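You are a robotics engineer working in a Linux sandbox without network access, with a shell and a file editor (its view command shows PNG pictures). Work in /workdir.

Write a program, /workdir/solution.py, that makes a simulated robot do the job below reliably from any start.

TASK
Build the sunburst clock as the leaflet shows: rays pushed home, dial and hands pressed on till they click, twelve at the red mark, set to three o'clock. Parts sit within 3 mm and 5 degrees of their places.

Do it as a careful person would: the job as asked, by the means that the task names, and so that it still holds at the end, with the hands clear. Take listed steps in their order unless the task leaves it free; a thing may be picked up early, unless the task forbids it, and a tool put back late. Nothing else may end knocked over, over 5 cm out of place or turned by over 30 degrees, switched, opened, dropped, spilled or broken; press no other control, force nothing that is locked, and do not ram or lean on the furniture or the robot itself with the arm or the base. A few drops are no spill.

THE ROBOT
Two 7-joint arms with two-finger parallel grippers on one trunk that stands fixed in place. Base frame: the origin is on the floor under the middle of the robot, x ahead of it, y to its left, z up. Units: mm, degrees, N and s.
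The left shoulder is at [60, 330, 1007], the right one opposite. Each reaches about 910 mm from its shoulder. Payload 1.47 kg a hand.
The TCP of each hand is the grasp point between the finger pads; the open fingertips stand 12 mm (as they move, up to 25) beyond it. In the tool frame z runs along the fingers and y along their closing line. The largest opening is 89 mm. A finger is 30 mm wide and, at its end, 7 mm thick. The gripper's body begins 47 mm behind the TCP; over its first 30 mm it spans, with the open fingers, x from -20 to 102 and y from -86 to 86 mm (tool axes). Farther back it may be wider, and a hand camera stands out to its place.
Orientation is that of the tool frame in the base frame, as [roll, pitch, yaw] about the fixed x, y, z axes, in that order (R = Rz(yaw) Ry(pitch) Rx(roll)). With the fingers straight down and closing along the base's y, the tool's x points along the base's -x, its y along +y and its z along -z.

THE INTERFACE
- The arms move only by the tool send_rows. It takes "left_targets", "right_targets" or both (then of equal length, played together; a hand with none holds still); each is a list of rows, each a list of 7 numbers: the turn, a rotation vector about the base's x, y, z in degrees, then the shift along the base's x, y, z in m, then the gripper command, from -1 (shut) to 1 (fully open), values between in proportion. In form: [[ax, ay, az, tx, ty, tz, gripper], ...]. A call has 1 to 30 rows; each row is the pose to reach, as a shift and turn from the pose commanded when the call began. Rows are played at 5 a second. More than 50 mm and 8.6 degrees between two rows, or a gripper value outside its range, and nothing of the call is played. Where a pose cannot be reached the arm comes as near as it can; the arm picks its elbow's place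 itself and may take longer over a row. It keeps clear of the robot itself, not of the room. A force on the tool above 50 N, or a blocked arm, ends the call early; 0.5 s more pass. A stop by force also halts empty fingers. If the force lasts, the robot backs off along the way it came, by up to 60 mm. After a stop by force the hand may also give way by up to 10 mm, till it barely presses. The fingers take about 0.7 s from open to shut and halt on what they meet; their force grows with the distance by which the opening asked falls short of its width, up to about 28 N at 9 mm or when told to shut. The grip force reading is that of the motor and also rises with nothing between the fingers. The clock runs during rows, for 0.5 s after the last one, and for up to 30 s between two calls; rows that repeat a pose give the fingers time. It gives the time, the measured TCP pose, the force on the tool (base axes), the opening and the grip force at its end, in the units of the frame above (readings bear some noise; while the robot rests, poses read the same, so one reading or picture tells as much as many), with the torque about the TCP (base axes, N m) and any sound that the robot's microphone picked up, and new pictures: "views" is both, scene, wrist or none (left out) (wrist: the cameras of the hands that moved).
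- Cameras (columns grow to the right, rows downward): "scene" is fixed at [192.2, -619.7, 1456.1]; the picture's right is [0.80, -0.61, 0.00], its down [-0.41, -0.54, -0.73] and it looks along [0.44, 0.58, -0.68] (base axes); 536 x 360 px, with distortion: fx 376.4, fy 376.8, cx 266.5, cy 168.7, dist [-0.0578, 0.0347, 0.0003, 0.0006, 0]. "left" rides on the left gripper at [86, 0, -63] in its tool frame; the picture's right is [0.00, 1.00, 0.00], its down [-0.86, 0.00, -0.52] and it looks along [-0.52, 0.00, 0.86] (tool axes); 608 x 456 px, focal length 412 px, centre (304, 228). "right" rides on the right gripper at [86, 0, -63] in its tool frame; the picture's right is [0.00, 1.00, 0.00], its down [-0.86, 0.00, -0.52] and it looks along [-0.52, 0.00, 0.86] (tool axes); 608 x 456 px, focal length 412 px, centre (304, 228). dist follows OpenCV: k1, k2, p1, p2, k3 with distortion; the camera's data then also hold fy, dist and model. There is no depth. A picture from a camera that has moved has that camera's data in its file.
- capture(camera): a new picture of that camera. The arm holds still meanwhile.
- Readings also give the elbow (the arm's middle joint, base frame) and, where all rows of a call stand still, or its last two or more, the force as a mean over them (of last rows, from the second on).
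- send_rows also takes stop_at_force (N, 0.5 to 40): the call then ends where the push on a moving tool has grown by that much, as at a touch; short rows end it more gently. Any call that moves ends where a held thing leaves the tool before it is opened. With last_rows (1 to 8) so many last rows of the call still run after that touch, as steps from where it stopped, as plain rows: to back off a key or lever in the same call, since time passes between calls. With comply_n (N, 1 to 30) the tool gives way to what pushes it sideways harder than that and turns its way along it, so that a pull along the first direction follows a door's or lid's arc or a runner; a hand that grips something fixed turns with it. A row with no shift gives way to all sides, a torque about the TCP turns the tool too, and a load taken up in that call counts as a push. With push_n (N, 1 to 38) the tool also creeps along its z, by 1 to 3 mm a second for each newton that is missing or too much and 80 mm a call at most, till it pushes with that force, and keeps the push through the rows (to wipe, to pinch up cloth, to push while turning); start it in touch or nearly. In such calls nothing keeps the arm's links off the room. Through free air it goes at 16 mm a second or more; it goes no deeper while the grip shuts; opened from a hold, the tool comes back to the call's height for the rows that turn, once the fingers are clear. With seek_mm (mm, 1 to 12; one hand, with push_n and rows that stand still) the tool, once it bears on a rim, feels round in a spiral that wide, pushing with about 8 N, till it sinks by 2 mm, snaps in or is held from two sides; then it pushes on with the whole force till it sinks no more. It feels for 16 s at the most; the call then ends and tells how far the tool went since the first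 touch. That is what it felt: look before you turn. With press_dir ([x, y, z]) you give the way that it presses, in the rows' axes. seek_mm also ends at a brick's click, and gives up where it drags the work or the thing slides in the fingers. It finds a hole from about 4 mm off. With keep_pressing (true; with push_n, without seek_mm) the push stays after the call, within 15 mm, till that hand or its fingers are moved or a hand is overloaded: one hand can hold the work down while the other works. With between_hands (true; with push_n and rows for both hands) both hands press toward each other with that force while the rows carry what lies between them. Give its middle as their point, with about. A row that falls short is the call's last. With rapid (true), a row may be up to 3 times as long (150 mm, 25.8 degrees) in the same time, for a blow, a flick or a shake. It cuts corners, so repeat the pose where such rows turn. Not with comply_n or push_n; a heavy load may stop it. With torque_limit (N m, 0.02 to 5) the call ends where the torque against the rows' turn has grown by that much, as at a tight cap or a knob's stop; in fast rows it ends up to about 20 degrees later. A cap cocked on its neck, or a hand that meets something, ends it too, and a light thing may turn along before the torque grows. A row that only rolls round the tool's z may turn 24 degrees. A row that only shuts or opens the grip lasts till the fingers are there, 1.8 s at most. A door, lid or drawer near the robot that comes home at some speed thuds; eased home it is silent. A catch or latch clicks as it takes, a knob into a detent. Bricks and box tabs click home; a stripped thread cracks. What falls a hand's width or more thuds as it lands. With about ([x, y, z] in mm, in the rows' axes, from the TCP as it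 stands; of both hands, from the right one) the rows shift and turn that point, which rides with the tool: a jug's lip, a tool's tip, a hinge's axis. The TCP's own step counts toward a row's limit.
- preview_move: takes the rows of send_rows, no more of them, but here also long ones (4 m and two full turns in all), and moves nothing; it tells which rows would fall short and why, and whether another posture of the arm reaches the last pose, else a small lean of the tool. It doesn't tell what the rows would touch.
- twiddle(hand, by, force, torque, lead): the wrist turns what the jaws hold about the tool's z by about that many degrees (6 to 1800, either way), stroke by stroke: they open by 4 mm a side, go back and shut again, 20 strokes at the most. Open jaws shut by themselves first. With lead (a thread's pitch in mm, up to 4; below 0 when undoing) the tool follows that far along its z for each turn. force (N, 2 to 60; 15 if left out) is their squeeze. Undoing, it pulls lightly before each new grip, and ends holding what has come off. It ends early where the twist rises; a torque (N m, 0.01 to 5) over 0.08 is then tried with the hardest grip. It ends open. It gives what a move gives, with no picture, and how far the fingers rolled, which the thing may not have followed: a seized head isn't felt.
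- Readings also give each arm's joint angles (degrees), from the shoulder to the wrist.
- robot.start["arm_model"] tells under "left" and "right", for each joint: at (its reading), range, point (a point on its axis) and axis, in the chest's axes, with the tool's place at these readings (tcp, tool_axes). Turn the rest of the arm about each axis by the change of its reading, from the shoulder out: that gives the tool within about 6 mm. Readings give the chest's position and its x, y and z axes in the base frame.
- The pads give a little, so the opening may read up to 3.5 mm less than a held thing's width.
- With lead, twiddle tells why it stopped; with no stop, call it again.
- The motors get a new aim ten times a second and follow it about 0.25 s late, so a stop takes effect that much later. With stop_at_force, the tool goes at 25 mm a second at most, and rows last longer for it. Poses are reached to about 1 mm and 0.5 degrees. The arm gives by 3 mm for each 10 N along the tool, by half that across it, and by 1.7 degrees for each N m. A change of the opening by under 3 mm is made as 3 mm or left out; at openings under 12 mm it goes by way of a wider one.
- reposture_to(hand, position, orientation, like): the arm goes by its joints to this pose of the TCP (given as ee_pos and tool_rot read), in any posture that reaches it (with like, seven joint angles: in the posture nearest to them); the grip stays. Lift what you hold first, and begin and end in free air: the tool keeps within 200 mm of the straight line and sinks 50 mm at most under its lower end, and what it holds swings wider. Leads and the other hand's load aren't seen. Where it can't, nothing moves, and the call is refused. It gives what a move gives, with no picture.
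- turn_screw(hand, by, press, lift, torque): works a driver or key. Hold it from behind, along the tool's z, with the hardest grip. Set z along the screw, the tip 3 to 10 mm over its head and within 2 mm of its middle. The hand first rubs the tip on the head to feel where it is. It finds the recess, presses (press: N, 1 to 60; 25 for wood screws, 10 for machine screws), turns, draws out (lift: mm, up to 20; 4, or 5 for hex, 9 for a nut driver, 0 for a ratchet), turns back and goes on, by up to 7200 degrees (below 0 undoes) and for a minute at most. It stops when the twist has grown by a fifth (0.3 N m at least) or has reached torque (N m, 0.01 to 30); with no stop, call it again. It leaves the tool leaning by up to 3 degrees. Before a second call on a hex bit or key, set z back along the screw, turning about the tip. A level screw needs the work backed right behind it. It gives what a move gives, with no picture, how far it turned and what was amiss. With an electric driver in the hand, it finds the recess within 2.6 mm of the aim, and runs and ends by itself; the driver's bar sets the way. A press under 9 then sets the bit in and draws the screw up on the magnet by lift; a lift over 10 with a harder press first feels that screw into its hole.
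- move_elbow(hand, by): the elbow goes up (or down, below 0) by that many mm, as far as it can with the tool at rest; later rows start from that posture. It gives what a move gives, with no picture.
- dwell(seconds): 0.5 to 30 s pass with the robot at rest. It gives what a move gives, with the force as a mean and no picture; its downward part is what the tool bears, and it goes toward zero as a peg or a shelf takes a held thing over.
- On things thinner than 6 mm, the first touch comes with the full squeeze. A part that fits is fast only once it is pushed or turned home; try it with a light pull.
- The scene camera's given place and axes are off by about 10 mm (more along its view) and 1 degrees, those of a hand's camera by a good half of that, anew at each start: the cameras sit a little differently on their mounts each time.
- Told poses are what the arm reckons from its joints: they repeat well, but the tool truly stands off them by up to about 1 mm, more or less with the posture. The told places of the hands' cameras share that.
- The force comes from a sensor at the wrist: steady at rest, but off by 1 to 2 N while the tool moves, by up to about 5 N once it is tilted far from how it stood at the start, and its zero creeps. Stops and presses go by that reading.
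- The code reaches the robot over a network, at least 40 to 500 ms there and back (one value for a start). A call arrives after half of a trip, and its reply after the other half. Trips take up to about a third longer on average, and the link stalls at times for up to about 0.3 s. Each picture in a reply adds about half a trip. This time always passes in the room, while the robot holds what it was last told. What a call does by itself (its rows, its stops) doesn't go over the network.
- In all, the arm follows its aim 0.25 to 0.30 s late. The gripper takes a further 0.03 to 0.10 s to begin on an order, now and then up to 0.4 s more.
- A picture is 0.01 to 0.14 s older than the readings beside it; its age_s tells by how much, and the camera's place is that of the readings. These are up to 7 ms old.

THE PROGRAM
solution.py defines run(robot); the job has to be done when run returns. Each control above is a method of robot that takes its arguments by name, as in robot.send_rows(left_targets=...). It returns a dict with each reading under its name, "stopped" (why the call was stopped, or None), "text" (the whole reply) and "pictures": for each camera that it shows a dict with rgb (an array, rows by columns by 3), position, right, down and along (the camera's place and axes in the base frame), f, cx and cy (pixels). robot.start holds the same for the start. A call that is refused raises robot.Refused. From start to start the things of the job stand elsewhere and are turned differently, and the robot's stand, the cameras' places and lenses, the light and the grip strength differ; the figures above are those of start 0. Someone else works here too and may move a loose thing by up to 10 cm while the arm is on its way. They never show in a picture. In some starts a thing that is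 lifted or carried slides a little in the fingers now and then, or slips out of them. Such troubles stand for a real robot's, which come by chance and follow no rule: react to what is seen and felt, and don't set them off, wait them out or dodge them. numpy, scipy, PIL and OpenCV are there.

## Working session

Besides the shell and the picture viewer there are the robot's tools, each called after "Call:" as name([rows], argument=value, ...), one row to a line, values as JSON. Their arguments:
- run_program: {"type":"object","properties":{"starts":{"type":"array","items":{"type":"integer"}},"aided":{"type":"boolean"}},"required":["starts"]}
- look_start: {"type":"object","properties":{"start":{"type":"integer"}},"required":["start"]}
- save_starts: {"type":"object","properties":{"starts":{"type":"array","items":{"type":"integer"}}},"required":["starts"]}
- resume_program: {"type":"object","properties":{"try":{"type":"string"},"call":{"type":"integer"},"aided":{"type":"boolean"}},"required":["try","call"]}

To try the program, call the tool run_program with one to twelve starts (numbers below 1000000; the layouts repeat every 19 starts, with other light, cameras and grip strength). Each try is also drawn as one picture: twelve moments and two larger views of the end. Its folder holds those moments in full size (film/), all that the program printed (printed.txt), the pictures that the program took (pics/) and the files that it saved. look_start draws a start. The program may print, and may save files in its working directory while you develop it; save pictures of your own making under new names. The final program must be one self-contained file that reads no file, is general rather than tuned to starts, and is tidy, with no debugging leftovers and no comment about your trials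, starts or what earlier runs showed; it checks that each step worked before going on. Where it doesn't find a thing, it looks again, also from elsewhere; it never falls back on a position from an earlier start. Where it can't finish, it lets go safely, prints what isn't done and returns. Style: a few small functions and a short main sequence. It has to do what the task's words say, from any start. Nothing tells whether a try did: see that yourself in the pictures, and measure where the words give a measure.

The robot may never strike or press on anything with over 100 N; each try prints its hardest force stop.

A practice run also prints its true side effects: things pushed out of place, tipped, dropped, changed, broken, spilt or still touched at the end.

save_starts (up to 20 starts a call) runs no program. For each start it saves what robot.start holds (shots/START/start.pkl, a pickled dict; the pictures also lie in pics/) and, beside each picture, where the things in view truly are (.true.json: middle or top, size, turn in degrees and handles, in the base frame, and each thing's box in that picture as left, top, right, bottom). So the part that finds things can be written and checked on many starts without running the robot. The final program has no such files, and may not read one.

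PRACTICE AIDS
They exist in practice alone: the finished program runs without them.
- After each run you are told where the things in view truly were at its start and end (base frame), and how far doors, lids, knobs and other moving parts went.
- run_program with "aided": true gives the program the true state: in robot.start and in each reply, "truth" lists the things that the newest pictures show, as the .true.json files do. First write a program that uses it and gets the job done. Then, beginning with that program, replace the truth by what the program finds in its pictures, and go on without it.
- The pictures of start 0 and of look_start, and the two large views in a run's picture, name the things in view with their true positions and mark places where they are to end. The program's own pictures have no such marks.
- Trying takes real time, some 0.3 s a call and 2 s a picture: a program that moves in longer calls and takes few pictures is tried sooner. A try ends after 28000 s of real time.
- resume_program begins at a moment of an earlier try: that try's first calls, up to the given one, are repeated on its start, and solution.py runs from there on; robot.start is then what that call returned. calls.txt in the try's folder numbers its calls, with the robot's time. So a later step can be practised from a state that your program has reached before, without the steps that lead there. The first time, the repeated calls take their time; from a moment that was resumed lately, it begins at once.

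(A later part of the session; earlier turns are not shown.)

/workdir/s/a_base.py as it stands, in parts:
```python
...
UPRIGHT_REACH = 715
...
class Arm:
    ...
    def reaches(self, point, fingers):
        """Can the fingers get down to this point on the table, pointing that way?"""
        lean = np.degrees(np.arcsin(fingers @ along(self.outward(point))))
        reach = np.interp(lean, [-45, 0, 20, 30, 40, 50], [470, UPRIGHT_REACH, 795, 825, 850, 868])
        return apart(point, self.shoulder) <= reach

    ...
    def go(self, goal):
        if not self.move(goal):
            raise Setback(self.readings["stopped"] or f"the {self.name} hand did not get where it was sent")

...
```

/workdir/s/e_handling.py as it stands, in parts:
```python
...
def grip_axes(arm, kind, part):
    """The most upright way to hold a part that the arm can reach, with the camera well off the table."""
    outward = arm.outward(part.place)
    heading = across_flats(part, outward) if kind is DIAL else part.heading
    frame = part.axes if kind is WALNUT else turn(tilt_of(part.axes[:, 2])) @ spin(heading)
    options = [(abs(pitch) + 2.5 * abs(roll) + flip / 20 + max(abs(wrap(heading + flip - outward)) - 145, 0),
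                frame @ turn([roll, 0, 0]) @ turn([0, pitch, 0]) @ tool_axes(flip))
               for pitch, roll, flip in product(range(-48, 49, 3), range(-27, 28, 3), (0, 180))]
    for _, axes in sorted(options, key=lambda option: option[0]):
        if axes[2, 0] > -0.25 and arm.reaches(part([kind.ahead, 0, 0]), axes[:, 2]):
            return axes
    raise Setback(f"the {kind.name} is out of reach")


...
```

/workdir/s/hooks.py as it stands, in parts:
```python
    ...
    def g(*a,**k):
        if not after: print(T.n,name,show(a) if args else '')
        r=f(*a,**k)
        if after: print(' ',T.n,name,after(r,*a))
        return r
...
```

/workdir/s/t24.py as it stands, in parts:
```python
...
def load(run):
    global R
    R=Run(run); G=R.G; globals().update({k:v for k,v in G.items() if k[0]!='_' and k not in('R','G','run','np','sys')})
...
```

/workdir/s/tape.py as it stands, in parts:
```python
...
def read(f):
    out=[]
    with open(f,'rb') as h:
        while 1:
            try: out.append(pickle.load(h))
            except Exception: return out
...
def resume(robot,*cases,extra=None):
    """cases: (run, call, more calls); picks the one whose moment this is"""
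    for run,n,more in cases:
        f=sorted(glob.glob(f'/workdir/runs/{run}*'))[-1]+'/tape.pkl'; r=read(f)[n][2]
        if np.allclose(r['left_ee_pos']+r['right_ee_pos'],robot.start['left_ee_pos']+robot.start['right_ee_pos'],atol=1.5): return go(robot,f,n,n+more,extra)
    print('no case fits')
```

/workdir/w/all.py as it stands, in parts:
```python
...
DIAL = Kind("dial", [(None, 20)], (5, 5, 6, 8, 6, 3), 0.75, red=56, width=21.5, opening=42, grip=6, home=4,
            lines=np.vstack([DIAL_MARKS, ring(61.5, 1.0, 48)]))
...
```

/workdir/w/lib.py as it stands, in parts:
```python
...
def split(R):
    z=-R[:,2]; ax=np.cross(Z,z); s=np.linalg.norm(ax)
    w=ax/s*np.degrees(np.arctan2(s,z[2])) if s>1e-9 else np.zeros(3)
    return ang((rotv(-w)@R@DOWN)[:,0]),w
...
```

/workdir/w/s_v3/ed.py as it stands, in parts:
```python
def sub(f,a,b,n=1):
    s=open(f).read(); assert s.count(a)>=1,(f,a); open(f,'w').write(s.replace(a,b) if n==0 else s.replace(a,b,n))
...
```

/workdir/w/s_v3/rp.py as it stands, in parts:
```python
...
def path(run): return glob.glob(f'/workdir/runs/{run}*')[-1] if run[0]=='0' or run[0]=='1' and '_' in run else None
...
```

```bash
cd /workdir && for r in 038_start123 038_start142; do echo $r; grep -n -m1 -A14 "fit_dial" runs/$r/log.txt; done; cat s/rp.py; cat s/c_vision.py
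```

```text
038_start123
524:867 fit_dial 
525-  869 find drum  <[663.  -59.3 752.1] h-1.4 t[0. 0.] s0.95> err [ 0.  -0.3 -1.9] -0.4
526-    869 see drum <[663.  -59.2 753.5] h-1.5 t[-0.  0.] s0.94> moved [-0.   0.  -0.1] err [ 0.  -0.2 -0.5] -0.5
527-  875 find dial  <[ 888.5 -546.6  749.6] h159.9 t[0.6 2.7] s0.89> err [ 0.6 -0.2  1.6] -0.1
528-    877 see dial <[ 888.6 -546.7  746.2] h160.0 t[4.6 8.7] s0.91> moved [-0.2  0.1 -3.4] err [ 0.5 -0.1 -1.8] -0.0
529-Trying again: the dial is out of reach
530-880 fit_dial 
531-  882 find drum  <[662.5 -59.4 752.3] h-1.5 t[-0.  0.] s0.94> err [-0.5 -0.5 -1.7] -0.5
532-    882 see drum <[662.5 -59.4 753.5] h-1.5 t[-0.  0.] s0.93> moved [-0. -0. -0.] err [-0.5 -0.5 -0.5] -0.5
533-  886 find dial  <[ 888.6 -546.9  749.5] h159.8 t[0.3 2.9] s0.89> err [0.5 0.  1.5] -0.2
534-    888 see dial <[ 888.5 -546.9  745.8] h159.9 t[4.7 8.6] s0.92> moved [-0.2  0.  -3.7] err [ 0.5  0.1 -2.2] -0.1
535-Trying again: the fingers missed the dial
536-    891 force [0.1 0.7 0.6] tcp [ 885.2 -540.8  786. ] | other [ 0.1  0.9 -0.8] [589.9 449.6 950.3]
537-895 fit_dial 
538-  897 find drum  <[662.4 -59.  752.3] h-1.5 t[-0.  0.] s0.94> err [-0.6 -0.  -1.7] -0.5
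038_start142
526:871 fit_dial 
527-  873 find drum  <[657.6 -66.2 752.7] h-1.8 t[-0.  0.] s0.93> err [ 0.6 -0.2 -1.3] 0.2
528-    873 see drum <[657.5 -66.2 753.6] h-1.8 t[-0.  0.] s0.92> moved [-0. -0. -0.] err [ 0.5 -0.2 -0.4] 0.2
529-  879 find dial  <[ 888.7 -546.7  750.1] h159.9 t[0.7 2.7] s0.92> err [ 0.3 -0.2  2.1] -0.1
530-    881 see dial <[ 889.1 -546.4  746.8] h160.1 t[5.  8.5] s0.92> moved [-0.4 -0.5 -3.3] err [ 0.2 -0.6 -1.2] 0.1
531-Trying again: the dial is out of reach
532-884 fit_dial 
533-  886 find drum  <[657.3 -65.8 752.9] h-1.7 t[0. 0.] s0.94> err [ 0.3  0.2 -1.1] 0.3
534-    886 see drum <[657.3 -65.8 753.6] h-1.7 t[0. 0.] s0.94> moved [-0. -0. -0.] err [ 0.3  0.2 -0.4] 0.3
535-  890 find dial  <[ 888.8 -546.7  749.9] h159.9 t[0.7 2.6] s0.91> err [ 0.3 -0.2  1.9] -0.1
536-    892 see dial <[ 889.  -546.4  746.8] h160.1 t[5.  8.5] s0.92> moved [-0.3 -0.4 -3.1] err [ 0.1 -0.5 -1.2] 0.1
537-Trying again: the dial is out of reach
538-895 fit_dial 
539-  897 find drum  <[657.5 -65.9 752.7] h-1.7 t[-0.  0.] s0.94> err [ 0.5  0.1 -1.3] 0.3
540-    897 see drum <[657.5 -65.9 753.6] h-1.7 t[-0.  0.] s0.93> moved [-0. -0. -0.] err [ 0.5  0.1 -0.4] 0.3
"""replay a run offline: from rp import *; G=replay('019',last)"""
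import tape,glob,io,contextlib,sys,numpy as np,cv2
def path(run): return glob.glob(f'/workdir/runs/{run}*')[-1] if run[0]=='0' or run[0]=='1' and '_' in run else None
def replay(run,last=10**9,old=True,quiet=True,extra=None):
    d=sorted(glob.glob(f'/workdir/runs/{run}*'))[-1]
    with contextlib.redirect_stdout(io.StringIO() if quiet else sys.stdout):
        return tape.go(None,d+'/tape.pkl',10**9,last,extra,d+'/all.txt' if old else None)
class Run:
    """random access to a run's views with the present code"""
    def __init__(s,run):
        import re,types
        s.d=sorted(glob.glob(f'/workdir/runs/{run}*'))[-1]; s.t=tape.read(s.d+'/tape.pkl')
        s.T=types.SimpleNamespace(out=None,n=0,truth=None); s.G=tape.program(s.T)
        txt=open(s.d+('/log.txt' if glob.glob(s.d+'/log.txt') else '/printed.txt')).read()
        s.mount={m[0]:np.array(eval(m[2])) for m in re.findall(r'calibrate (\w+) table (\S+) mount (.*)',txt)}
    def job(s,n):
        import types
        r=tape.unpack(s.t[n][2]); job=s.G['Job'](types.SimpleNamespace(start=r)); s.T.truth=r.get('truth'); s.T.n=n
        for a in (job.left,job.right): a.mount=s.mount.get(a.name,np.zeros(6))
        return job,r
    def view(s,n):
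        job,r=s.job(n); h=list(r['pictures'])[0]; a=getattr(job,h); return s.G['View'](r['pictures'][h],a,(a,a.partner))
    def pics(s,a=0,b=10**9): return [i for i,e in enumerate(s.t) if e[2]['pictures'] and a<=i<=b and i]
def draw(v,items=(),sc=1,crop=None,gamma=.7):
    im=(v.rgb/255)**gamma*255
    im=cv2.resize(im.clip(0,255)[:,:,::-1].astype(np.uint8),None,fx=sc,fy=sc,interpolation=cv2.INTER_CUBIC); U=[]
    for kind,pose in items:
        uv=(v.trace(v.outline(kind,pose),pose)[0]+.5)*sc-.5; U.append(uv)
        for q in uv: cv2.circle(im,tuple(int(round(a*16)) for a in q),12,(255,255,0),-1,cv2.LINE_AA,4)
    if crop:
        c=(np.vstack(U).min(0)+np.vstack(U).max(0))/2; im=cv2.getRectSubPix(im,crop,tuple(map(float,c)))
    return im
def sheet(ims,cols,out='/workdir/w/a.png'):
    ims=list(ims)
    while len(ims)%cols: ims.append(np.zeros_like(ims[0]))
    cv2.imwrite(out,np.vstack([np.hstack(ims[i:i+cols]) for i in range(0,len(ims),cols)]))
if __name__=='__main__':
    R=Run(sys.argv[1]); ns=[int(a) for a in sys.argv[2:]]
    if len(ns)==2 and ns[1]<0: ns=R.pics(ns[0],-ns[1])
    ims=[]
    for n in ns:
        im=draw(R.view(n),sc=1 if len(ns)<=3 else .75); cv2.putText(im,str(n),(5,22),0,.7,(0,0,255),2); ims.append(im)
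    sheet(ims,min(len(ims),4))

# ---------------------------------------------------------------- seeing


def hull_of(pixels):
    return cv2.convexHull(pixels.astype(np.float32), returnPoints=False)[:, 0]


def depth_in(corners, pixels):
    """How far pixels lie inside a convex outline."""
    sides = unit(np.roll(corners, -1, 0) - corners)
    normals = np.stack([-sides[:, 1], sides[:, 0]])
    return (pixels @ normals - (corners * normals.T).sum(1)).min(1)


def sample(image, pixels):
    pixels = pixels.astype(np.float32)
    return cv2.remap(image, pixels[..., 0], pixels[..., 1], cv2.INTER_LINEAR)


class View:
    """A wrist camera's picture and the pose of the tool that took it. Fingers of the listed arms are masked."""

    def __init__(self, picture, arm, masked):
        self.picture = picture
        self.rgb = np.asarray(picture["rgb"], np.float32)
        self.focal = picture["f"]
        self.centre = np.array([picture["cx"], picture["cy"]]) - 0.5
        self.tool = arm.pose
        self.set_mount(arm.mount)
        self.tone = np.log(self.rgb + 16)
        gx, gy = (ndimage.gaussian_filter(self.tone, (1, 1, 0), order) for order in ((0, 1, 0), (1, 0, 0)))
        self.slopes = gx + 1j * gy
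        square = ndimage.gaussian_filter((self.slopes ** 2).sum(2), 0.7)
        self.grain = square / (abs(square) + 0.04 ** 2)
        self.clear = np.pad(np.ones(np.array(square.shape) - 4, np.float32), 2)
        for hand, side in product(masked, (1, -1)):
            self.hide(hand.pose([(x, side * (hand.gap / 2 + y), fingertip(hand.gap) - back) for x in (15, -15)
                                 for back, thick in ((0, 7), (20, 14), (60, 24)) for y in (0, thick)]))

    def set_mount(self, mount):
        self.place = self.tool(CAMERA_PLACE + mount[:3])
        self.axes = turn(mount[3:]) @ CAMERA_AXES @ self.tool.axes.T

    def hide(self, corners):
        """Leaves out what lies behind a convex body."""
        if ((corners - self.place) @ self.axes[2]).min() > 20:
            pixels = self.project(corners)
            outline = np.rint(pixels[hull_of(pixels)]).astype(np.int32)
            cv2.fillConvexPoly(self.clear, outline, 0)
            cv2.polylines(self.clear, [outline], True, 0, 4)
            self.grain *= self.clear

    def project(self, points):
        seen = (points - self.place) @ self.axes.T
        return self.centre + self.focal * seen[..., :2] / np.maximum(seen[..., 2:], 1.0)

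    def sight(self, pixel):
        return (pixel - self.centre) / self.focal @ self.axes[:2] + self.axes[2]

    def on_level(self, pixel, z):
        sight = self.sight(pixel)
        return self.place + sight * (z - self.place[2]) / min(sight[2], -0.05)

    def shading(self, tint):
        """Points across each edge to the side that has more of a colour."""
        slope = self.slopes @ np.array(tint, np.float32)
        return slope / np.hypot(abs(slope), 0.025) * self.clear

    def colour(self, points, tint):
        return np.median(sample(self.tone, self.project(points)[None])[0] @ tint)

    def green(self, pose, x, y):
        """Does a mat show at this place in a pose's frame?"""
        return self.colour(pose([(x + k, y, 0) for k in (-2, 0, 2)]), NOT_GREEN) < -0.08

    def clutter(self, hold, part):
        """How many edges show where the fingers would come down."""
        spots = part([(hold.ahead + x, side * (hold.opening / 2 + y), 3)
                      for x, y, side in product(range(-15, 16, 2), range(8), (1, -1))])
        return sample(abs(self.slopes).sum(2), self.project(spots)[None]).mean()

    def outline(self, kind, pose):
        """Rows of (point, direction, sort of line) that should show, in the part's axes."""
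        hulls = [piece[hull_of(self.project(pose(piece)))] for piece in kind.pieces]
        flat = [self.project(pose(hull)) for hull in hulls]
        step = max(2.0, self.focal * 1.5 / np.linalg.norm(pose.place - self.place))
        rows = [kind.lines]
        for hull, corners in zip(hulls, flat):
            way = np.r_[0, np.cumsum(np.linalg.norm(np.roll(corners, -1, 0) - corners, axis=1))]
            stops = np.linspace(0, way[-1], int(min(way[-1] / step, 200)) + 4)[1:-1]
            i = np.searchsorted(way, stops) - 1
            sides = (np.roll(hull, -1, 0) - hull)[i]
            points = hull[i] + sides * ((stops - way[i]) / (way[i + 1] - way[i]))[:, None]
            pixels, free = self.project(pose(points)), np.ones(len(points), bool)
            for other in flat:
                if other is not corners:
                    free &= depth_in(other, pixels) < -1
            rows.append(np.c_[points, unit(sides), 0 * stops][free])
        return np.vstack(rows)

    def trace(self, rows, pose):
        """Pixels and inward normals of an outline."""
        pixels = self.project(pose(rows[:, :3]))
        ahead = unit(self.project(pose(rows[:, :3] + 0.1 * rows[:, 3:6])) - pixels)
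        return pixels, np.stack([-ahead[:, 1], ahead[:, 0]], 1)

    def edges(self, rows, pose, reach):
        """The outline's points that have an edge within reach, with that edge's pixels and normals."""
        pixels, normals = self.trace(rows, pose)
        across = np.arange(-reach - 3, reach + 3.1, 0.5)
        line = pixels[:, None] + across[:, None] * normals[:, None]
        sideways = normals[:, None, ::-1] * [1, -1]
        profile = sum(sample(self.rgb, line + k * sideways) for k in (-1.5, -0.5, 0.5, 1.5)) / 4
        slope = np.linalg.norm(ndimage.gaussian_filter1d(profile, 1.6, 1, 1), axis=2) * 2
        dip = ndimage.gaussian_filter1d(profile.mean(2), 3.0, 1, 2) * 12
        strength = np.where(rows[:, 6:] == TICK, dip, slope)
        best = np.argmax((strength * (1 - 0.4 * (across / (reach + 1)) ** 2))[:, 6:-6], 1) + 6
        before, peak, after = (strength[np.arange(len(best)), best + k] for k in (-1, 0, 1))
        offset = across[best] + 0.25 * np.clip((before - after) / np.minimum(before - 2 * peak + after, -1e-6), -2, 2)
        found = pixels + offset[:, None] * normals
        good = (peak > 0.03 * (profile.mean((1, 2)) + 16)) & (sample(self.clear, found[None])[0] > 0.9)
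        return rows[good, :3], found[good], normals[good]

    def agreement(self, kind, pose, tint=None):
        """Near 1 where edges (of that colour, if one is given) run along the whole outline, near 0 by chance."""
        rows = self.outline(kind, pose)
        pixels, normals = self.trace(rows[rows[:, 6] == EDGE] if tint else rows, pose)
        flow, power = (self.shading(tint), 1) if tint else (self.grain, 2)
        votes = sample(np.dstack([flow.real, flow.imag]), pixels[None])[0] @ [1, 1j]
        shown = max(sample(self.clear, pixels[None]).sum(), 0.6 * len(pixels))
        return (votes * (normals @ [1, -1j]) ** power).real.sum() / shown

    def red_heading(self, kind, place):
        """Where the red mark lies round a drum or dial."""
        headings = np.arange(0, 360, 2.0)
        points = place + kind.red * np.array([along(a) for a in headings])
        red, green, blue = sample(self.rgb, self.project(points)[None])[0].T
        redness = (red - 2 * green + blue) / (red + green + blue + 40)
        return headings[np.argmax(ndimage.gaussian_filter1d(redness, 1.5, mode="wrap"))]


def misses(view, seen, pose):
    points, pixels, normals = seen
    return ((view.project(pose(points)) - pixels) * normals).sum(1)


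def refine(views, kind, guess, doubt, start):
    """Draws a pose onto the pictures' edges. Doubt: how far its shift and turn may be off."""
    change = np.array(start, float)
    stiffness = 1 / np.square(doubt, dtype=float)
    widest = np.clip(2.5 * views[-1].focal / np.linalg.norm(guess.place - views[-1].place), 2, 5)
    for reach in np.rint(2 * np.interp(range(5), [0, 3], [widest, 2])) / 2:
        pose = guess.nudged(change)
        seen = [view.edges(view.outline(kind, pose), pose, reach) for view in views]

        def errors(trial):
            moved = guess.nudged(trial)
            return np.concatenate([misses(view, s, moved) for view, s in zip(views, seen)])

        slopes = np.array([(errors(change + d) - errors(change)) * 100 for d in np.eye(6) / 100]).T
        for _ in range(3):
            error = errors(change)
            weight = 1 / (1 + (error * 4 / reach) ** 2) / reach ** 2
            change -= np.linalg.solve(slopes.T @ (slopes * weight[:, None]) + np.diag(stiffness),
                                      slopes.T @ (weight * error) + stiffness * change)
    pose = guess.nudged(change)
    pose.score = min(view.agreement(kind, pose) for view in views)
    return pose


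def crossing(views, place, pixel):
    """Where the last view's sight line through a pixel passes the first view's through a place, or its level."""
    first, last = views[0], views[-1]
    ways = np.c_[unit(last.sight(pixel)), unit(first.place - place), np.zeros(3)]
    level = last.on_level(pixel, place[2])
    if first is last or abs(ways[:, 0] @ ways[:, 1]) > 0.98:
        return level
    return level + ways[:, 0] * np.linalg.lstsq(ways, place - level, rcond=None)[0][0]


def locate(views, kind, guess, doubt, tries=3):
    """Finds a part near a guess, first by sliding its outline over the last picture."""
    view = views[-1]
    span = 2 * int(max(doubt[:2]) * view.focal / np.linalg.norm(guess.place - view.place)) + 2
    shifts = np.array(list(product(range(-span, span + 1, 2), repeat=2)))
    soft = np.pad(ndimage.gaussian_filter(view.grain, 1.0), 1)
    rows = view.outline(kind, guess)[::1 if kind.red else 2]
    yaws = 3.0 * np.arange(-(2 * doubt[5] // 3), 2 * doubt[5] // 3 + 1)
    options = []
    for pitch, yaw in product((-20, -10, 0, 10, 20) if doubt[4] > 8 else (0,), yaws):
        pixels, normals = view.trace(rows, guess.nudged(np.array([0, 0, 0, 0, pitch, yaw])))
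        at = np.clip(np.rint(pixels + shifts[:, None] + 1).astype(int), 0, np.array(soft.shape[::-1]) - 1)
        votes = (soft[at[..., 1], at[..., 0]] @ (normals @ [1, -1j]) ** 2).real
        place = crossing(views, guess.place, view.project(guess.place) + shifts[np.argmax(votes)])
        options.append((votes.max(), np.r_[(place - guess.place) @ guess.axes, 0, pitch, yaw]))
    options.sort(key=lambda option: -option[0])
    return max((refine(views, kind, guess, doubt, start) for _, start in options[:tries]), key=lambda pose: pose.score)


def candidates(view, kind, tint, z, count):
    """Likely poses of a part anywhere in a picture taken from straight above."""
    flow, power = (view.shading(tint), 1) if tint else (view.grain, 2)
    soft = ndimage.gaussian_filter(flow, 1.0)[::2, ::2]
    size = [fft.next_fast_len(n + 60) for n in soft.shape]
    spectrum = fft.fft2(soft, size)
    middle = view.on_level(view.centre, z)
    rows = view.outline(kind, Pose(middle, np.eye(3)))
    rows = rows[rows[:, 6] == EDGE] if tint else rows
    headings = np.arange(0, 90 if kind.red else 360, 4.0)
    votes = []
    for heading in headings:
        pixels, normals = view.trace(rows, Pose(middle, spin(heading)))
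        at = np.rint((pixels - view.centre) / 2).astype(int)
        stencil = np.zeros(size, np.complex64)
        np.add.at(stencil, (at[:, 1] % size[0], at[:, 0] % size[1]), (normals @ [1, 1j]) ** power / len(rows))
        votes.append(fft.ifft2(spectrum * fft.fft2(stencil).conj()).real[:soft.shape[0], :soft.shape[1]])
    best, which = np.max(votes, 0), np.argmax(votes, 0)
    peaks = np.argwhere((best == ndimage.maximum_filter(best, 7)) & (best > 0.15))
    for peak in sorted(peaks, key=lambda peak: -best[tuple(peak)])[:count]:
        place = view.on_level(2.0 * peak[::-1], z)
        yield Pose(place, spin(view.red_heading(kind, place) if kind.red else headings[which[tuple(peak)]]))


def overlaps(part, other):
    return (abs(part.local(other.place)[:2]) < [50, 7]).all()


def detect(view, kind, table, slack=0.0):
    """The parts of a kind that a picture from straight above shows, best first."""
    found, kept = [], []
    for tint, height in kind.looks:
        handicap = 0 if tint or kind.red else 0.15      # plain edges fit a slim outline by chance
        for guess in candidates(view, kind, tint, table + height, kind.count):
            found.append(locate([view], kind, guess, kind.doubt, 1))
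            found[-1].score = (found[-1].score + view.agreement(kind, found[-1], tint)) / 2 - handicap
    for pose in sorted(found, key=lambda pose: -pose.score):
        if pose.score > kind.plain - slack and not any(overlaps(other, pose) for other in kept):
            kept.append(pose)
    return kept
```

Call:
look_start(start=123)

```text
clock: 0.0
left_ee_pos: [469.1, 644.9, 1025.7]
left_tool_rot: [-180.0, 0.0, -180.0]
left_wrist_force: [0.0, 0.0, -0.1]
left_wrist_torque: [0.0, -0.01, 0.0]
left_finger_gap: 88.7
left_finger_force: 0.0
left_joint angles: [-25.1, 7.5, -13.5, 98.4, 1.8, 74.3, 141.1]
left_elbow: [136.0, 379.1, 1290.8]
right_ee_pos: [511.2, -309.8, 984.0]
right_tool_rot: [-180.0, 0.0, 179.9]
right_wrist_force: [-0.1, -0.1, 0.0]
right_wrist_torque: [0.01, -0.01, 0.0]
right_finger_gap: 88.7
right_finger_force: 0.0
right_joint angles: [87.4, -22.2, -76.0, 117.6, -23.0, 69.6, -159.1]
right_elbow: [105.9, -431.1, 1282.9]
chest position: [0.1, 0.1, 1007.0]
chest axes: [[1.0, -0.0004, 0.0], [0.0004, 1.0, 0.0], [0.0, 0.0, 1.0]]
pictures: runs/039_start123/pics/000_scene.png, runs/039_start123/pics/000_right.png, runs/039_start123/pics/000_left.png
```

View /workdir/runs/039_start123/pics/000_scene.png

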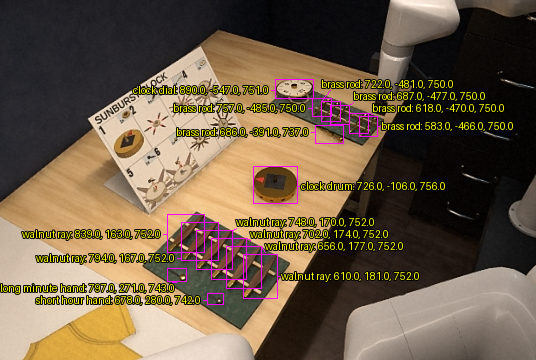

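```bash
cd /workdir/s && OMP_NUM_THREADS=1 timeout 200 python rp.py 038_start123 875 877 886 && cd .. && python - <<'E'
import json,glob
for f in sorted(glob.glob('shots/*/pics/*scene*.true.json')+glob.glob('shots/*/*scene*.true.json')):
    d=json.load(open(f)); d=d if isinstance(d,list) else d.get('things',d)
    for t in d:
        if 'dial' in t['name']:
            c=t['centre']; print(f.split('/')[1],c,round(((c[0]-60)**2+(c[1]+330)**2)**.5))
E
```

```text
0 [830.0, -400.0, 748.0] 773
1 [821.0, -475.0, 754.0] 775
10 [845.0, -324.0, 752.0] 785
11 [864.0, -507.0, 746.0] 823
12 [839.0, -393.0, 753.0] 782
13 [839.0, -426.0, 747.0] 785
14 [808.0, -401.0, 755.0] 751
15 [821.0, -419.0, 755.0] 766
16 [829.0, -443.0, 753.0] 777
17 [834.0, -411.0, 747.0] 778
18 [808.0, -280.0, 755.0] 750
2 [865.0, -437.0, 750.0] 812
3 [885.0, -453.0, 755.0] 834
4 [858.0, -468.0, 747.0] 810
5 [830.0, -503.0, 749.0] 789
6 [859.0, -400.0, 750.0] 802
7 [856.0, -291.0, 751.0] 797
8 [830.0, -347.0, 749.0] 770
9 [890.0, -547.0, 751.0] 858
```

View /workdir/w/a.png

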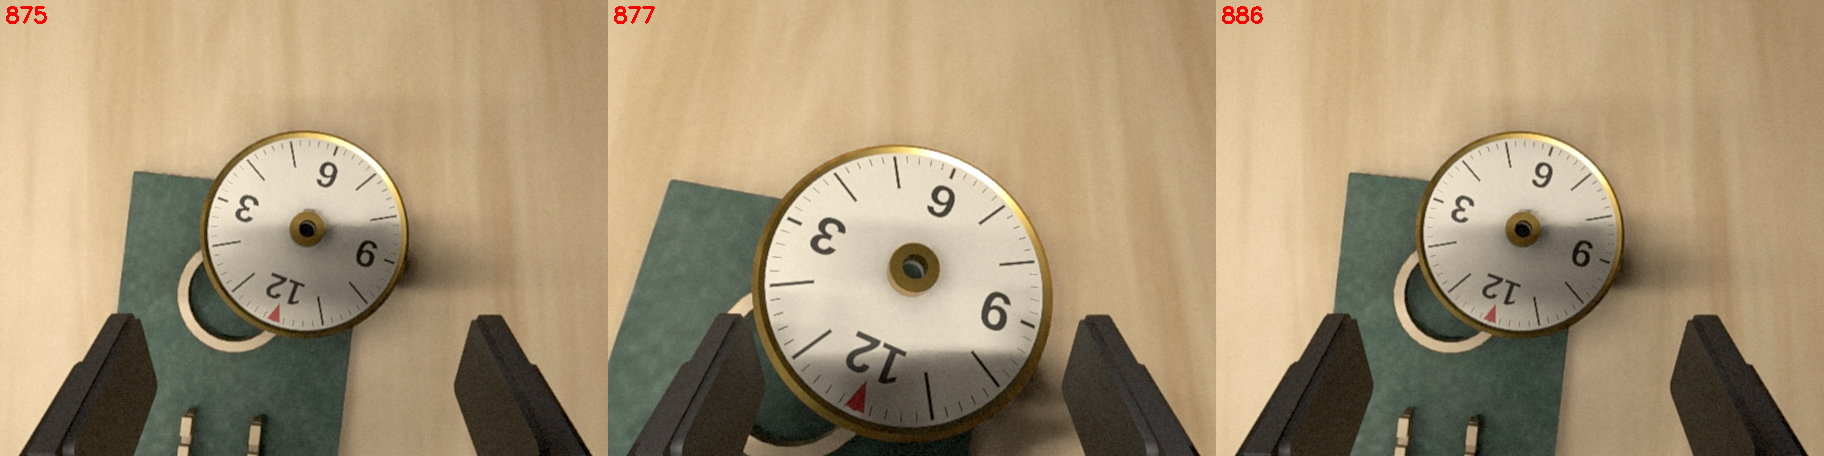

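```bash
cd /workdir/s && cat > t36.py <<'E'
import tape,numpy as np
from scipy.spatial.transform import Rotation as Ro
np.set_printoptions(precision=1,suppress=True,linewidth=200)
t=tape.read('/workdir/runs/038_start123/tape.pkl')
for n in range(875,895):
    r=t[n][2]; R=Ro.from_euler('xyz',r['right_tool_rot'],degrees=True).as_matrix()
    k=t[n][1]
    print(n,t[n][0],len(k.get('right_targets',[])),np.array(r['right_ee_pos']),R[:,2].round(2).tolist(),np.array(r['right_joint angles']),r['right_finger_gap'],np.array(r['right_wrist_force']),r['stopped'])
M=t[0][2]['arm_model']['right']; print(M)
E
OMP_NUM_THREADS=1 python t36.py
```

```text
875 send_rows 1 [ 848.4 -546.7  899.3] [0.51, 0.01, -0.86] [-10.3  61.5 -15.9  46.4  30.6  45.8 -30.5] 88.7 [-0.1  0.9  0.6] None
876 send_rows 3 [ 849.  -543.   812.9] [0.71, -0.03, -0.7] [-15.4  61.4   2.7  66.6  42.5   9.6 -59.2] 88.7 [0.1 0.6 0.6] None
877 send_rows 1 [ 848.8 -543.4  812.7] [0.71, -0.03, -0.7] [-15.4  61.4   2.7  66.6  42.5   9.6 -59.2] 88.7 [0.  0.5 0.4] None
878 send_rows 2 [ 848.1 -543.4  858.6] [0.71, -0.03, -0.7] [-13.9  56.   -0.6  68.9  40.9  13.2 -55.3] 88.7 [0.  0.6 0.3] None
879 send_rows 9 [ 590.7 -450.5  950.3] [0.0, -0.0, -1.0] [ 11.7  16.6 -27.6 100.9   8.3  64.5 -23.3] 88.7 [-0.5  0.8  0.1] None
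880 send_rows 0 [ 590.7 -450.3  950.8] [-0.0, -0.0, -1.0] [ 11.6  16.7 -27.5 100.6   8.4  64.9 -23.4] 88.7 [0.1 0.8 0.4] None
881 send_rows 12 [ 622.7  -58.7 1025.5] [0.52, 0.0, -0.86] [ 39.5  10.3 -10.9 105.6 -20.7  38.5  42.4] 88.7 [0.3 0.6 0.7] None
882 send_rows 1 [ 622.7  -58.9 1025.4] [0.52, -0.0, -0.86] [ 39.5  10.3 -10.9 105.6 -20.7  38.5  42.4] 88.7 [-0.1  0.5  0.5] None
883 send_rows 15 [ 807.2 -544.4 1100.7] [0.52, 0.0, -0.86] [-14.5  52.6 -15.   28.6  23.8  70.7 -22.9] 88.7 [0.1 0.9 0.6] None
884 send_rows 1 [ 807.5 -543.9 1101.2] [0.52, 0.0, -0.86] [-14.5  52.6 -15.1  28.7  23.8  70.6 -22.9] 88.7 [0.  0.8 0.6] None
885 send_rows 6 [ 848.5 -546.1  899.3] [0.51, -0.0, -0.86] [-11.7  60.8 -12.1  47.3  26.1  44.6 -28.6] 88.7 [0.3 0.6 0.8] None
886 send_rows 1 [ 848.4 -546.2  899.7] [0.52, -0.0, -0.86] [-11.7  60.7 -12.1  47.3  26.1  44.5 -28.7] 88.7 [0.  0.8 0.6] None
887 send_rows 3 [ 849.1 -543.8  813.7] [0.71, -0.04, -0.71] [-15.5  61.3   2.6  66.7  39.8   9.8 -56.9] 88.7 [-0.1  0.9  0.6] None
888 send_rows 1 [ 849.1 -543.7  811.9] [0.71, -0.04, -0.71] [-15.5  61.6   2.7  66.5  39.8   9.7 -56.9] 88.7 [0.1 0.9 0.5] None
889 send_rows 17 [ 885.2 -540.9  785.8] [0.66, -0.22, -0.72] [ -4.6  77.1 -19.3  46.2  28.3  15.8 -40.3] 41.9 [0.  0.8 0.7] None
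890 send_rows 1 [ 885.2 -540.9  786. ] [0.66, -0.22, -0.72] [ -4.6  77.  -19.2  46.2  28.3  15.8 -40.3] 0.0 [0.1 0.7 0.7] None
891 send_rows 2 [ 885.2 -540.8  786. ] [0.66, -0.22, -0.72] [ -4.6  77.  -19.2  46.2  28.3  15.8 -40.3] 0.0 [0.1 0.7 0.6] None
892 send_rows 1 [ 885.2 -540.9  786. ] [0.66, -0.22, -0.72] [ -4.6  77.  -19.2  46.2  28.3  15.8 -40.3] 13.9 [0.1 0.8 0.7] None
893 send_rows 3 [ 885.3 -540.9  859.9] [0.66, -0.22, -0.72] [ -3.3  67.7 -20.4  51.6  27.   20.  -40.1] 13.9 [0.5 0.5 1.3] None
894 send_rows 10 [ 589.8 -449.7  949.3] [-0.0, 0.0, -1.0] [ 15.4  17.1 -31.8 101.1   9.9  64.7 -33.7] 13.9 [0.3 1.  0.3] None
{'at': [87.36, -22.16, -76.03, 117.59, -22.98, 69.64, -159.13], 'range': [[-175.0, 175.0], [-116.0, 118.0], [-175.0, 175.0], [-3.0, 181.0], [-175.0, 175.0], [-95.0, 178.0], [-175.0, 175.0]], 'point': [[60.0, -330.0, 0.0], [60.0, -330.0, 0.0], [54.9, -440.4, 271.4], [106.3, -431.0, 276.1], [440.5, -336.5, 223.8], [440.5, -336.5, 223.8], [511.5, -309.5, 126.7]], 'axis': [[0.0, 0.0, 1.0], [-0.9989, 0.0461, 0.0], [-0.0174, -0.3768, 0.9261], [-0.1997, 0.9089, 0.366], [0.8764, 0.3328, -0.3482], [-0.355, 0.9349, 0.0001], [-0.0003, 0.0, -1.0]], 'slides': [False, False, False, False, False, False, False], 'tcp': [511.4, -309.5, -23.1], 'tool_axes': [[-1.0, 0.0013, 0.0003], [0.0013, 1.0, 0.0], [-0.0003, 0.0, -1.0]]}
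```

```bash
cd /workdir/s && cat > t37.py <<'E'
import tape,numpy as np
from scipy.spatial.transform import Rotation as Ro
from scipy.optimize import least_squares
np.set_printoptions(precision=1,suppress=True,linewidth=200)
t=tape.read('/workdir/runs/038_start123/tape.pkl'); s=t[0][2]; M=s['arm_model']['right']
J=[dict(at=a,range=b,point=c,axis=d) for a,b,c,d in zip(M['at'],M['range'],M['point'],M['axis'])]
def fk(q):
    R=np.eye(3); p=np.zeros(3)
    for j,a in zip(J,q):
        r=Ro.from_rotvec(np.array(j['axis'])*np.radians(a-j['at'])).as_matrix(); c=np.array(j['point'])
        p=p+R@(c-r@c); R=R@r
    return p+R@np.array(M['tcp'])+[0,0,1007], R@np.array(M['tool_axes']).T
print(fk(t[889][2]['right_joint angles'])[0])
lo=np.array([max(j['range'][0],-400) for j in J],float); hi=np.array([min(j['range'][1],400) for j in J],float)
for zp in (736,752):
 for lean in (0,20,30,40,45,50,55,60):
  out=[]; s_,c_=np.sin(np.radians(lean)),np.cos(np.radians(lean)); z=np.array([s_,0,-c_]); x=np.array([c_,0,s_])
  for j4 in (20,30,40):
    def res(v):
        q=np.array([0,v[0],0,j4,0,v[1],0]); p,R=fk(q); g=p+21*R[:,2]-10*min(s_/.42,1)*x
        return np.r_[g[2]-zp,100*(R[:,2]-z)]
    f=least_squares(res,[60,40]); p,R=fk([0,f.x[0],0,j4,0,f.x[1],0]); g=p+21*R[:,2]-10*min(s_/.42,1)*x
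    out.append(f'J4 {j4}: {g[0]-60:.0f}')
  print(zp,lean,*out,sep=' | ')
E
OMP_NUM_THREADS=1 python t37.py
```

```text
[ 885.1 -541.2  785.1]
736 | 0 | J4 20: 725 | J4 30: 724 | J4 40: 718
736 | 20 | J4 20: 803 | J4 30: 802 | J4 40: 796
736 | 30 | J4 20: 836 | J4 30: 835 | J4 40: 829
736 | 40 | J4 20: 862 | J4 30: 861 | J4 40: 855
736 | 45 | J4 20: 872 | J4 30: 871 | J4 40: 865
736 | 50 | J4 20: 879 | J4 30: 878 | J4 40: 872
736 | 55 | J4 20: 883 | J4 30: 882 | J4 40: 876
736 | 60 | J4 20: 884 | J4 30: 883 | J4 40: 877
752 | 0 | J4 20: 725 | J4 30: 724 | J4 40: 718
752 | 20 | J4 20: 804 | J4 30: 802 | J4 40: 797
752 | 30 | J4 20: 837 | J4 30: 836 | J4 40: 830
752 | 40 | J4 20: 865 | J4 30: 864 | J4 40: 858
752 | 45 | J4 20: 875 | J4 30: 874 | J4 40: 868
752 | 50 | J4 20: 882 | J4 30: 881 | J4 40: 875
752 | 55 | J4 20: 887 | J4 30: 886 | J4 40: 880
752 | 60 | J4 20: 889 | J4 30: 888 | J4 40: 881
```

```bash
cd /workdir/s && cat ed.py && python - <<'E'
from ed import *
sub('a_base.py',"[470, UPRIGHT_REACH, 795, 825, 850, 868]","[470, UPRIGHT_REACH, 795, 828, 857, 875]")
sub('e_handling.py',"""    options = [(abs(pitch)""","""    pitches, rolls = (range(-63, 64, 3), [0]) if kind is DIAL else (range(-48, 49, 3), range(-27, 28, 3))
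    options = [(abs(pitch)""")
sub('e_handling.py',"product(range(-48, 49, 3), range(-27, 28, 3), (0, 180))]","product(pitches, rolls, (0, 180))]")
E
cd /workdir && cat > solution.py <<'E'
import sys
sys.path.insert(0,'/workdir/s')
import tape
def run(robot):
    tape.resume(robot,('038_start123',867,400),('038_start142',871,400))
E
grep -n "^ *86[5-9]\|^86[5-9]" runs/038_start123/calls.txt | head; grep -n "^ *87[0-2]\|^87[0-2]" runs/038_start142/calls.txt | head -4; cd s; OMP_NUM_THREADS=1 timeout 500 python -c "
import tape
tape.go(None,'/workdir/runs/038_start123/tape.pkl',867)" | tail -3
```

```text
def sub(f,a,b,n=1):
    s=open(f).read(); assert s.count(a)>=1,(f,a); open(f,'w').write(s.replace(a,b) if n==0 else s.replace(a,b,n))
def between(f,a,b,new):
    s=open(f).read(); i=s.index(a); j=s.index(b,i) if b else len(s); open(f,'w').write(s[:i]+new+s[j:])
865:865 1643.5 s send_rows
866:866 1645.2 s send_rows
867:867 1649.9 s send_rows
868:868 1652.9 s send_rows
869:869 1653.7 s send_rows
870:870 1934.5 s send_rows
871:871 1939.8 s send_rows
872:872 1943.3 s send_rows
867 fit_dial 
stopped at 868
calls 868 cpu 117
```

Call:
resume_program(try="038_start123", call=867, aided=true)

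```text
start 123: the program ran to its end; ended at 2059 s after 219 calls; force stops 0; side effects: none; picture: runs/040_start123/film.png
truly, at the start (base frame, mm): clock drum middle [726.0, -106.0, 756.0], turned -71.0 degrees; walnut ray middle [610.0, 181.0, 752.0], turned -94.0 degrees; brass rod middle [583.0, -466.0, 750.0], turned -96.0 degrees; walnut ray middle [656.0, 177.0, 752.0], turned -94.0 degrees; brass rod middle [618.0, -470.0, 750.0], turned -96.0 degrees; walnut ray middle [702.0, 174.0, 752.0], turned -94.0 degrees; brass rod middle [686.0, -391.0, 737.0], turned 164.0 degrees; walnut ray middle [748.0, 170.0, 752.0], turned -94.0 degrees; brass rod middle [687.0, -477.0, 750.0], turned -96.0 degrees; walnut ray middle [794.0, 167.0, 752.0], turned -94.0 degrees; brass rod middle [722.0, -481.0, 750.0], turned -96.0 degrees; walnut ray middle [839.0, 163.0, 752.0], turned -94.0 degrees; brass rod middle [757.0, -485.0, 750.0], turned -96.0 degrees; clock dial middle [890.0, -547.0, 751.0], turned 70.0 degrees; short hour hand middle [678.0, 280.0, 742.0], turned -4.0 degrees; long minute hand middle [797.0, 271.0, 743.0], turned -94.0 degrees
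truly, at the end (base frame, mm): clock drum middle [660.0, -58.0, 756.0], turned -92.0 degrees; walnut ray middle [716.0, 32.0, 738.0], turned 58.0 degrees; brass rod middle [740.0, -107.0, 740.0], turned -31.0 degrees; walnut ray middle [766.0, -60.0, 739.0], turned -1.0 degrees; brass rod middle [577.0, -102.0, 740.0], turned -152.0 degrees; walnut ray middle [710.0, -152.0, 740.0], turned -62.0 degrees; brass rod middle [580.0, -8.0, 740.0], turned 148.0 degrees; walnut ray middle [603.0, -147.0, 738.0], turned -123.0 degrees; brass rod middle [664.0, 36.0, 740.0], turned 86.0 degrees; walnut ray middle [554.0, -55.0, 738.0], turned 179.0 degrees; brass rod middle [744.0, -13.0, 740.0], turned 28.0 degrees; walnut ray middle [609.0, 36.0, 740.0], turned 119.0 degrees; brass rod middle [658.0, -152.0, 740.0], turned -91.0 degrees; clock dial middle [660.0, -58.0, 761.0], turned -91.0 degrees; short hour hand middle [659.0, -73.0, 773.0], turned -92.0 degrees; long minute hand middle [684.0, -58.0, 782.0], turned -92.0 degrees
The clock is built.
calls 1086 cpu 137
```

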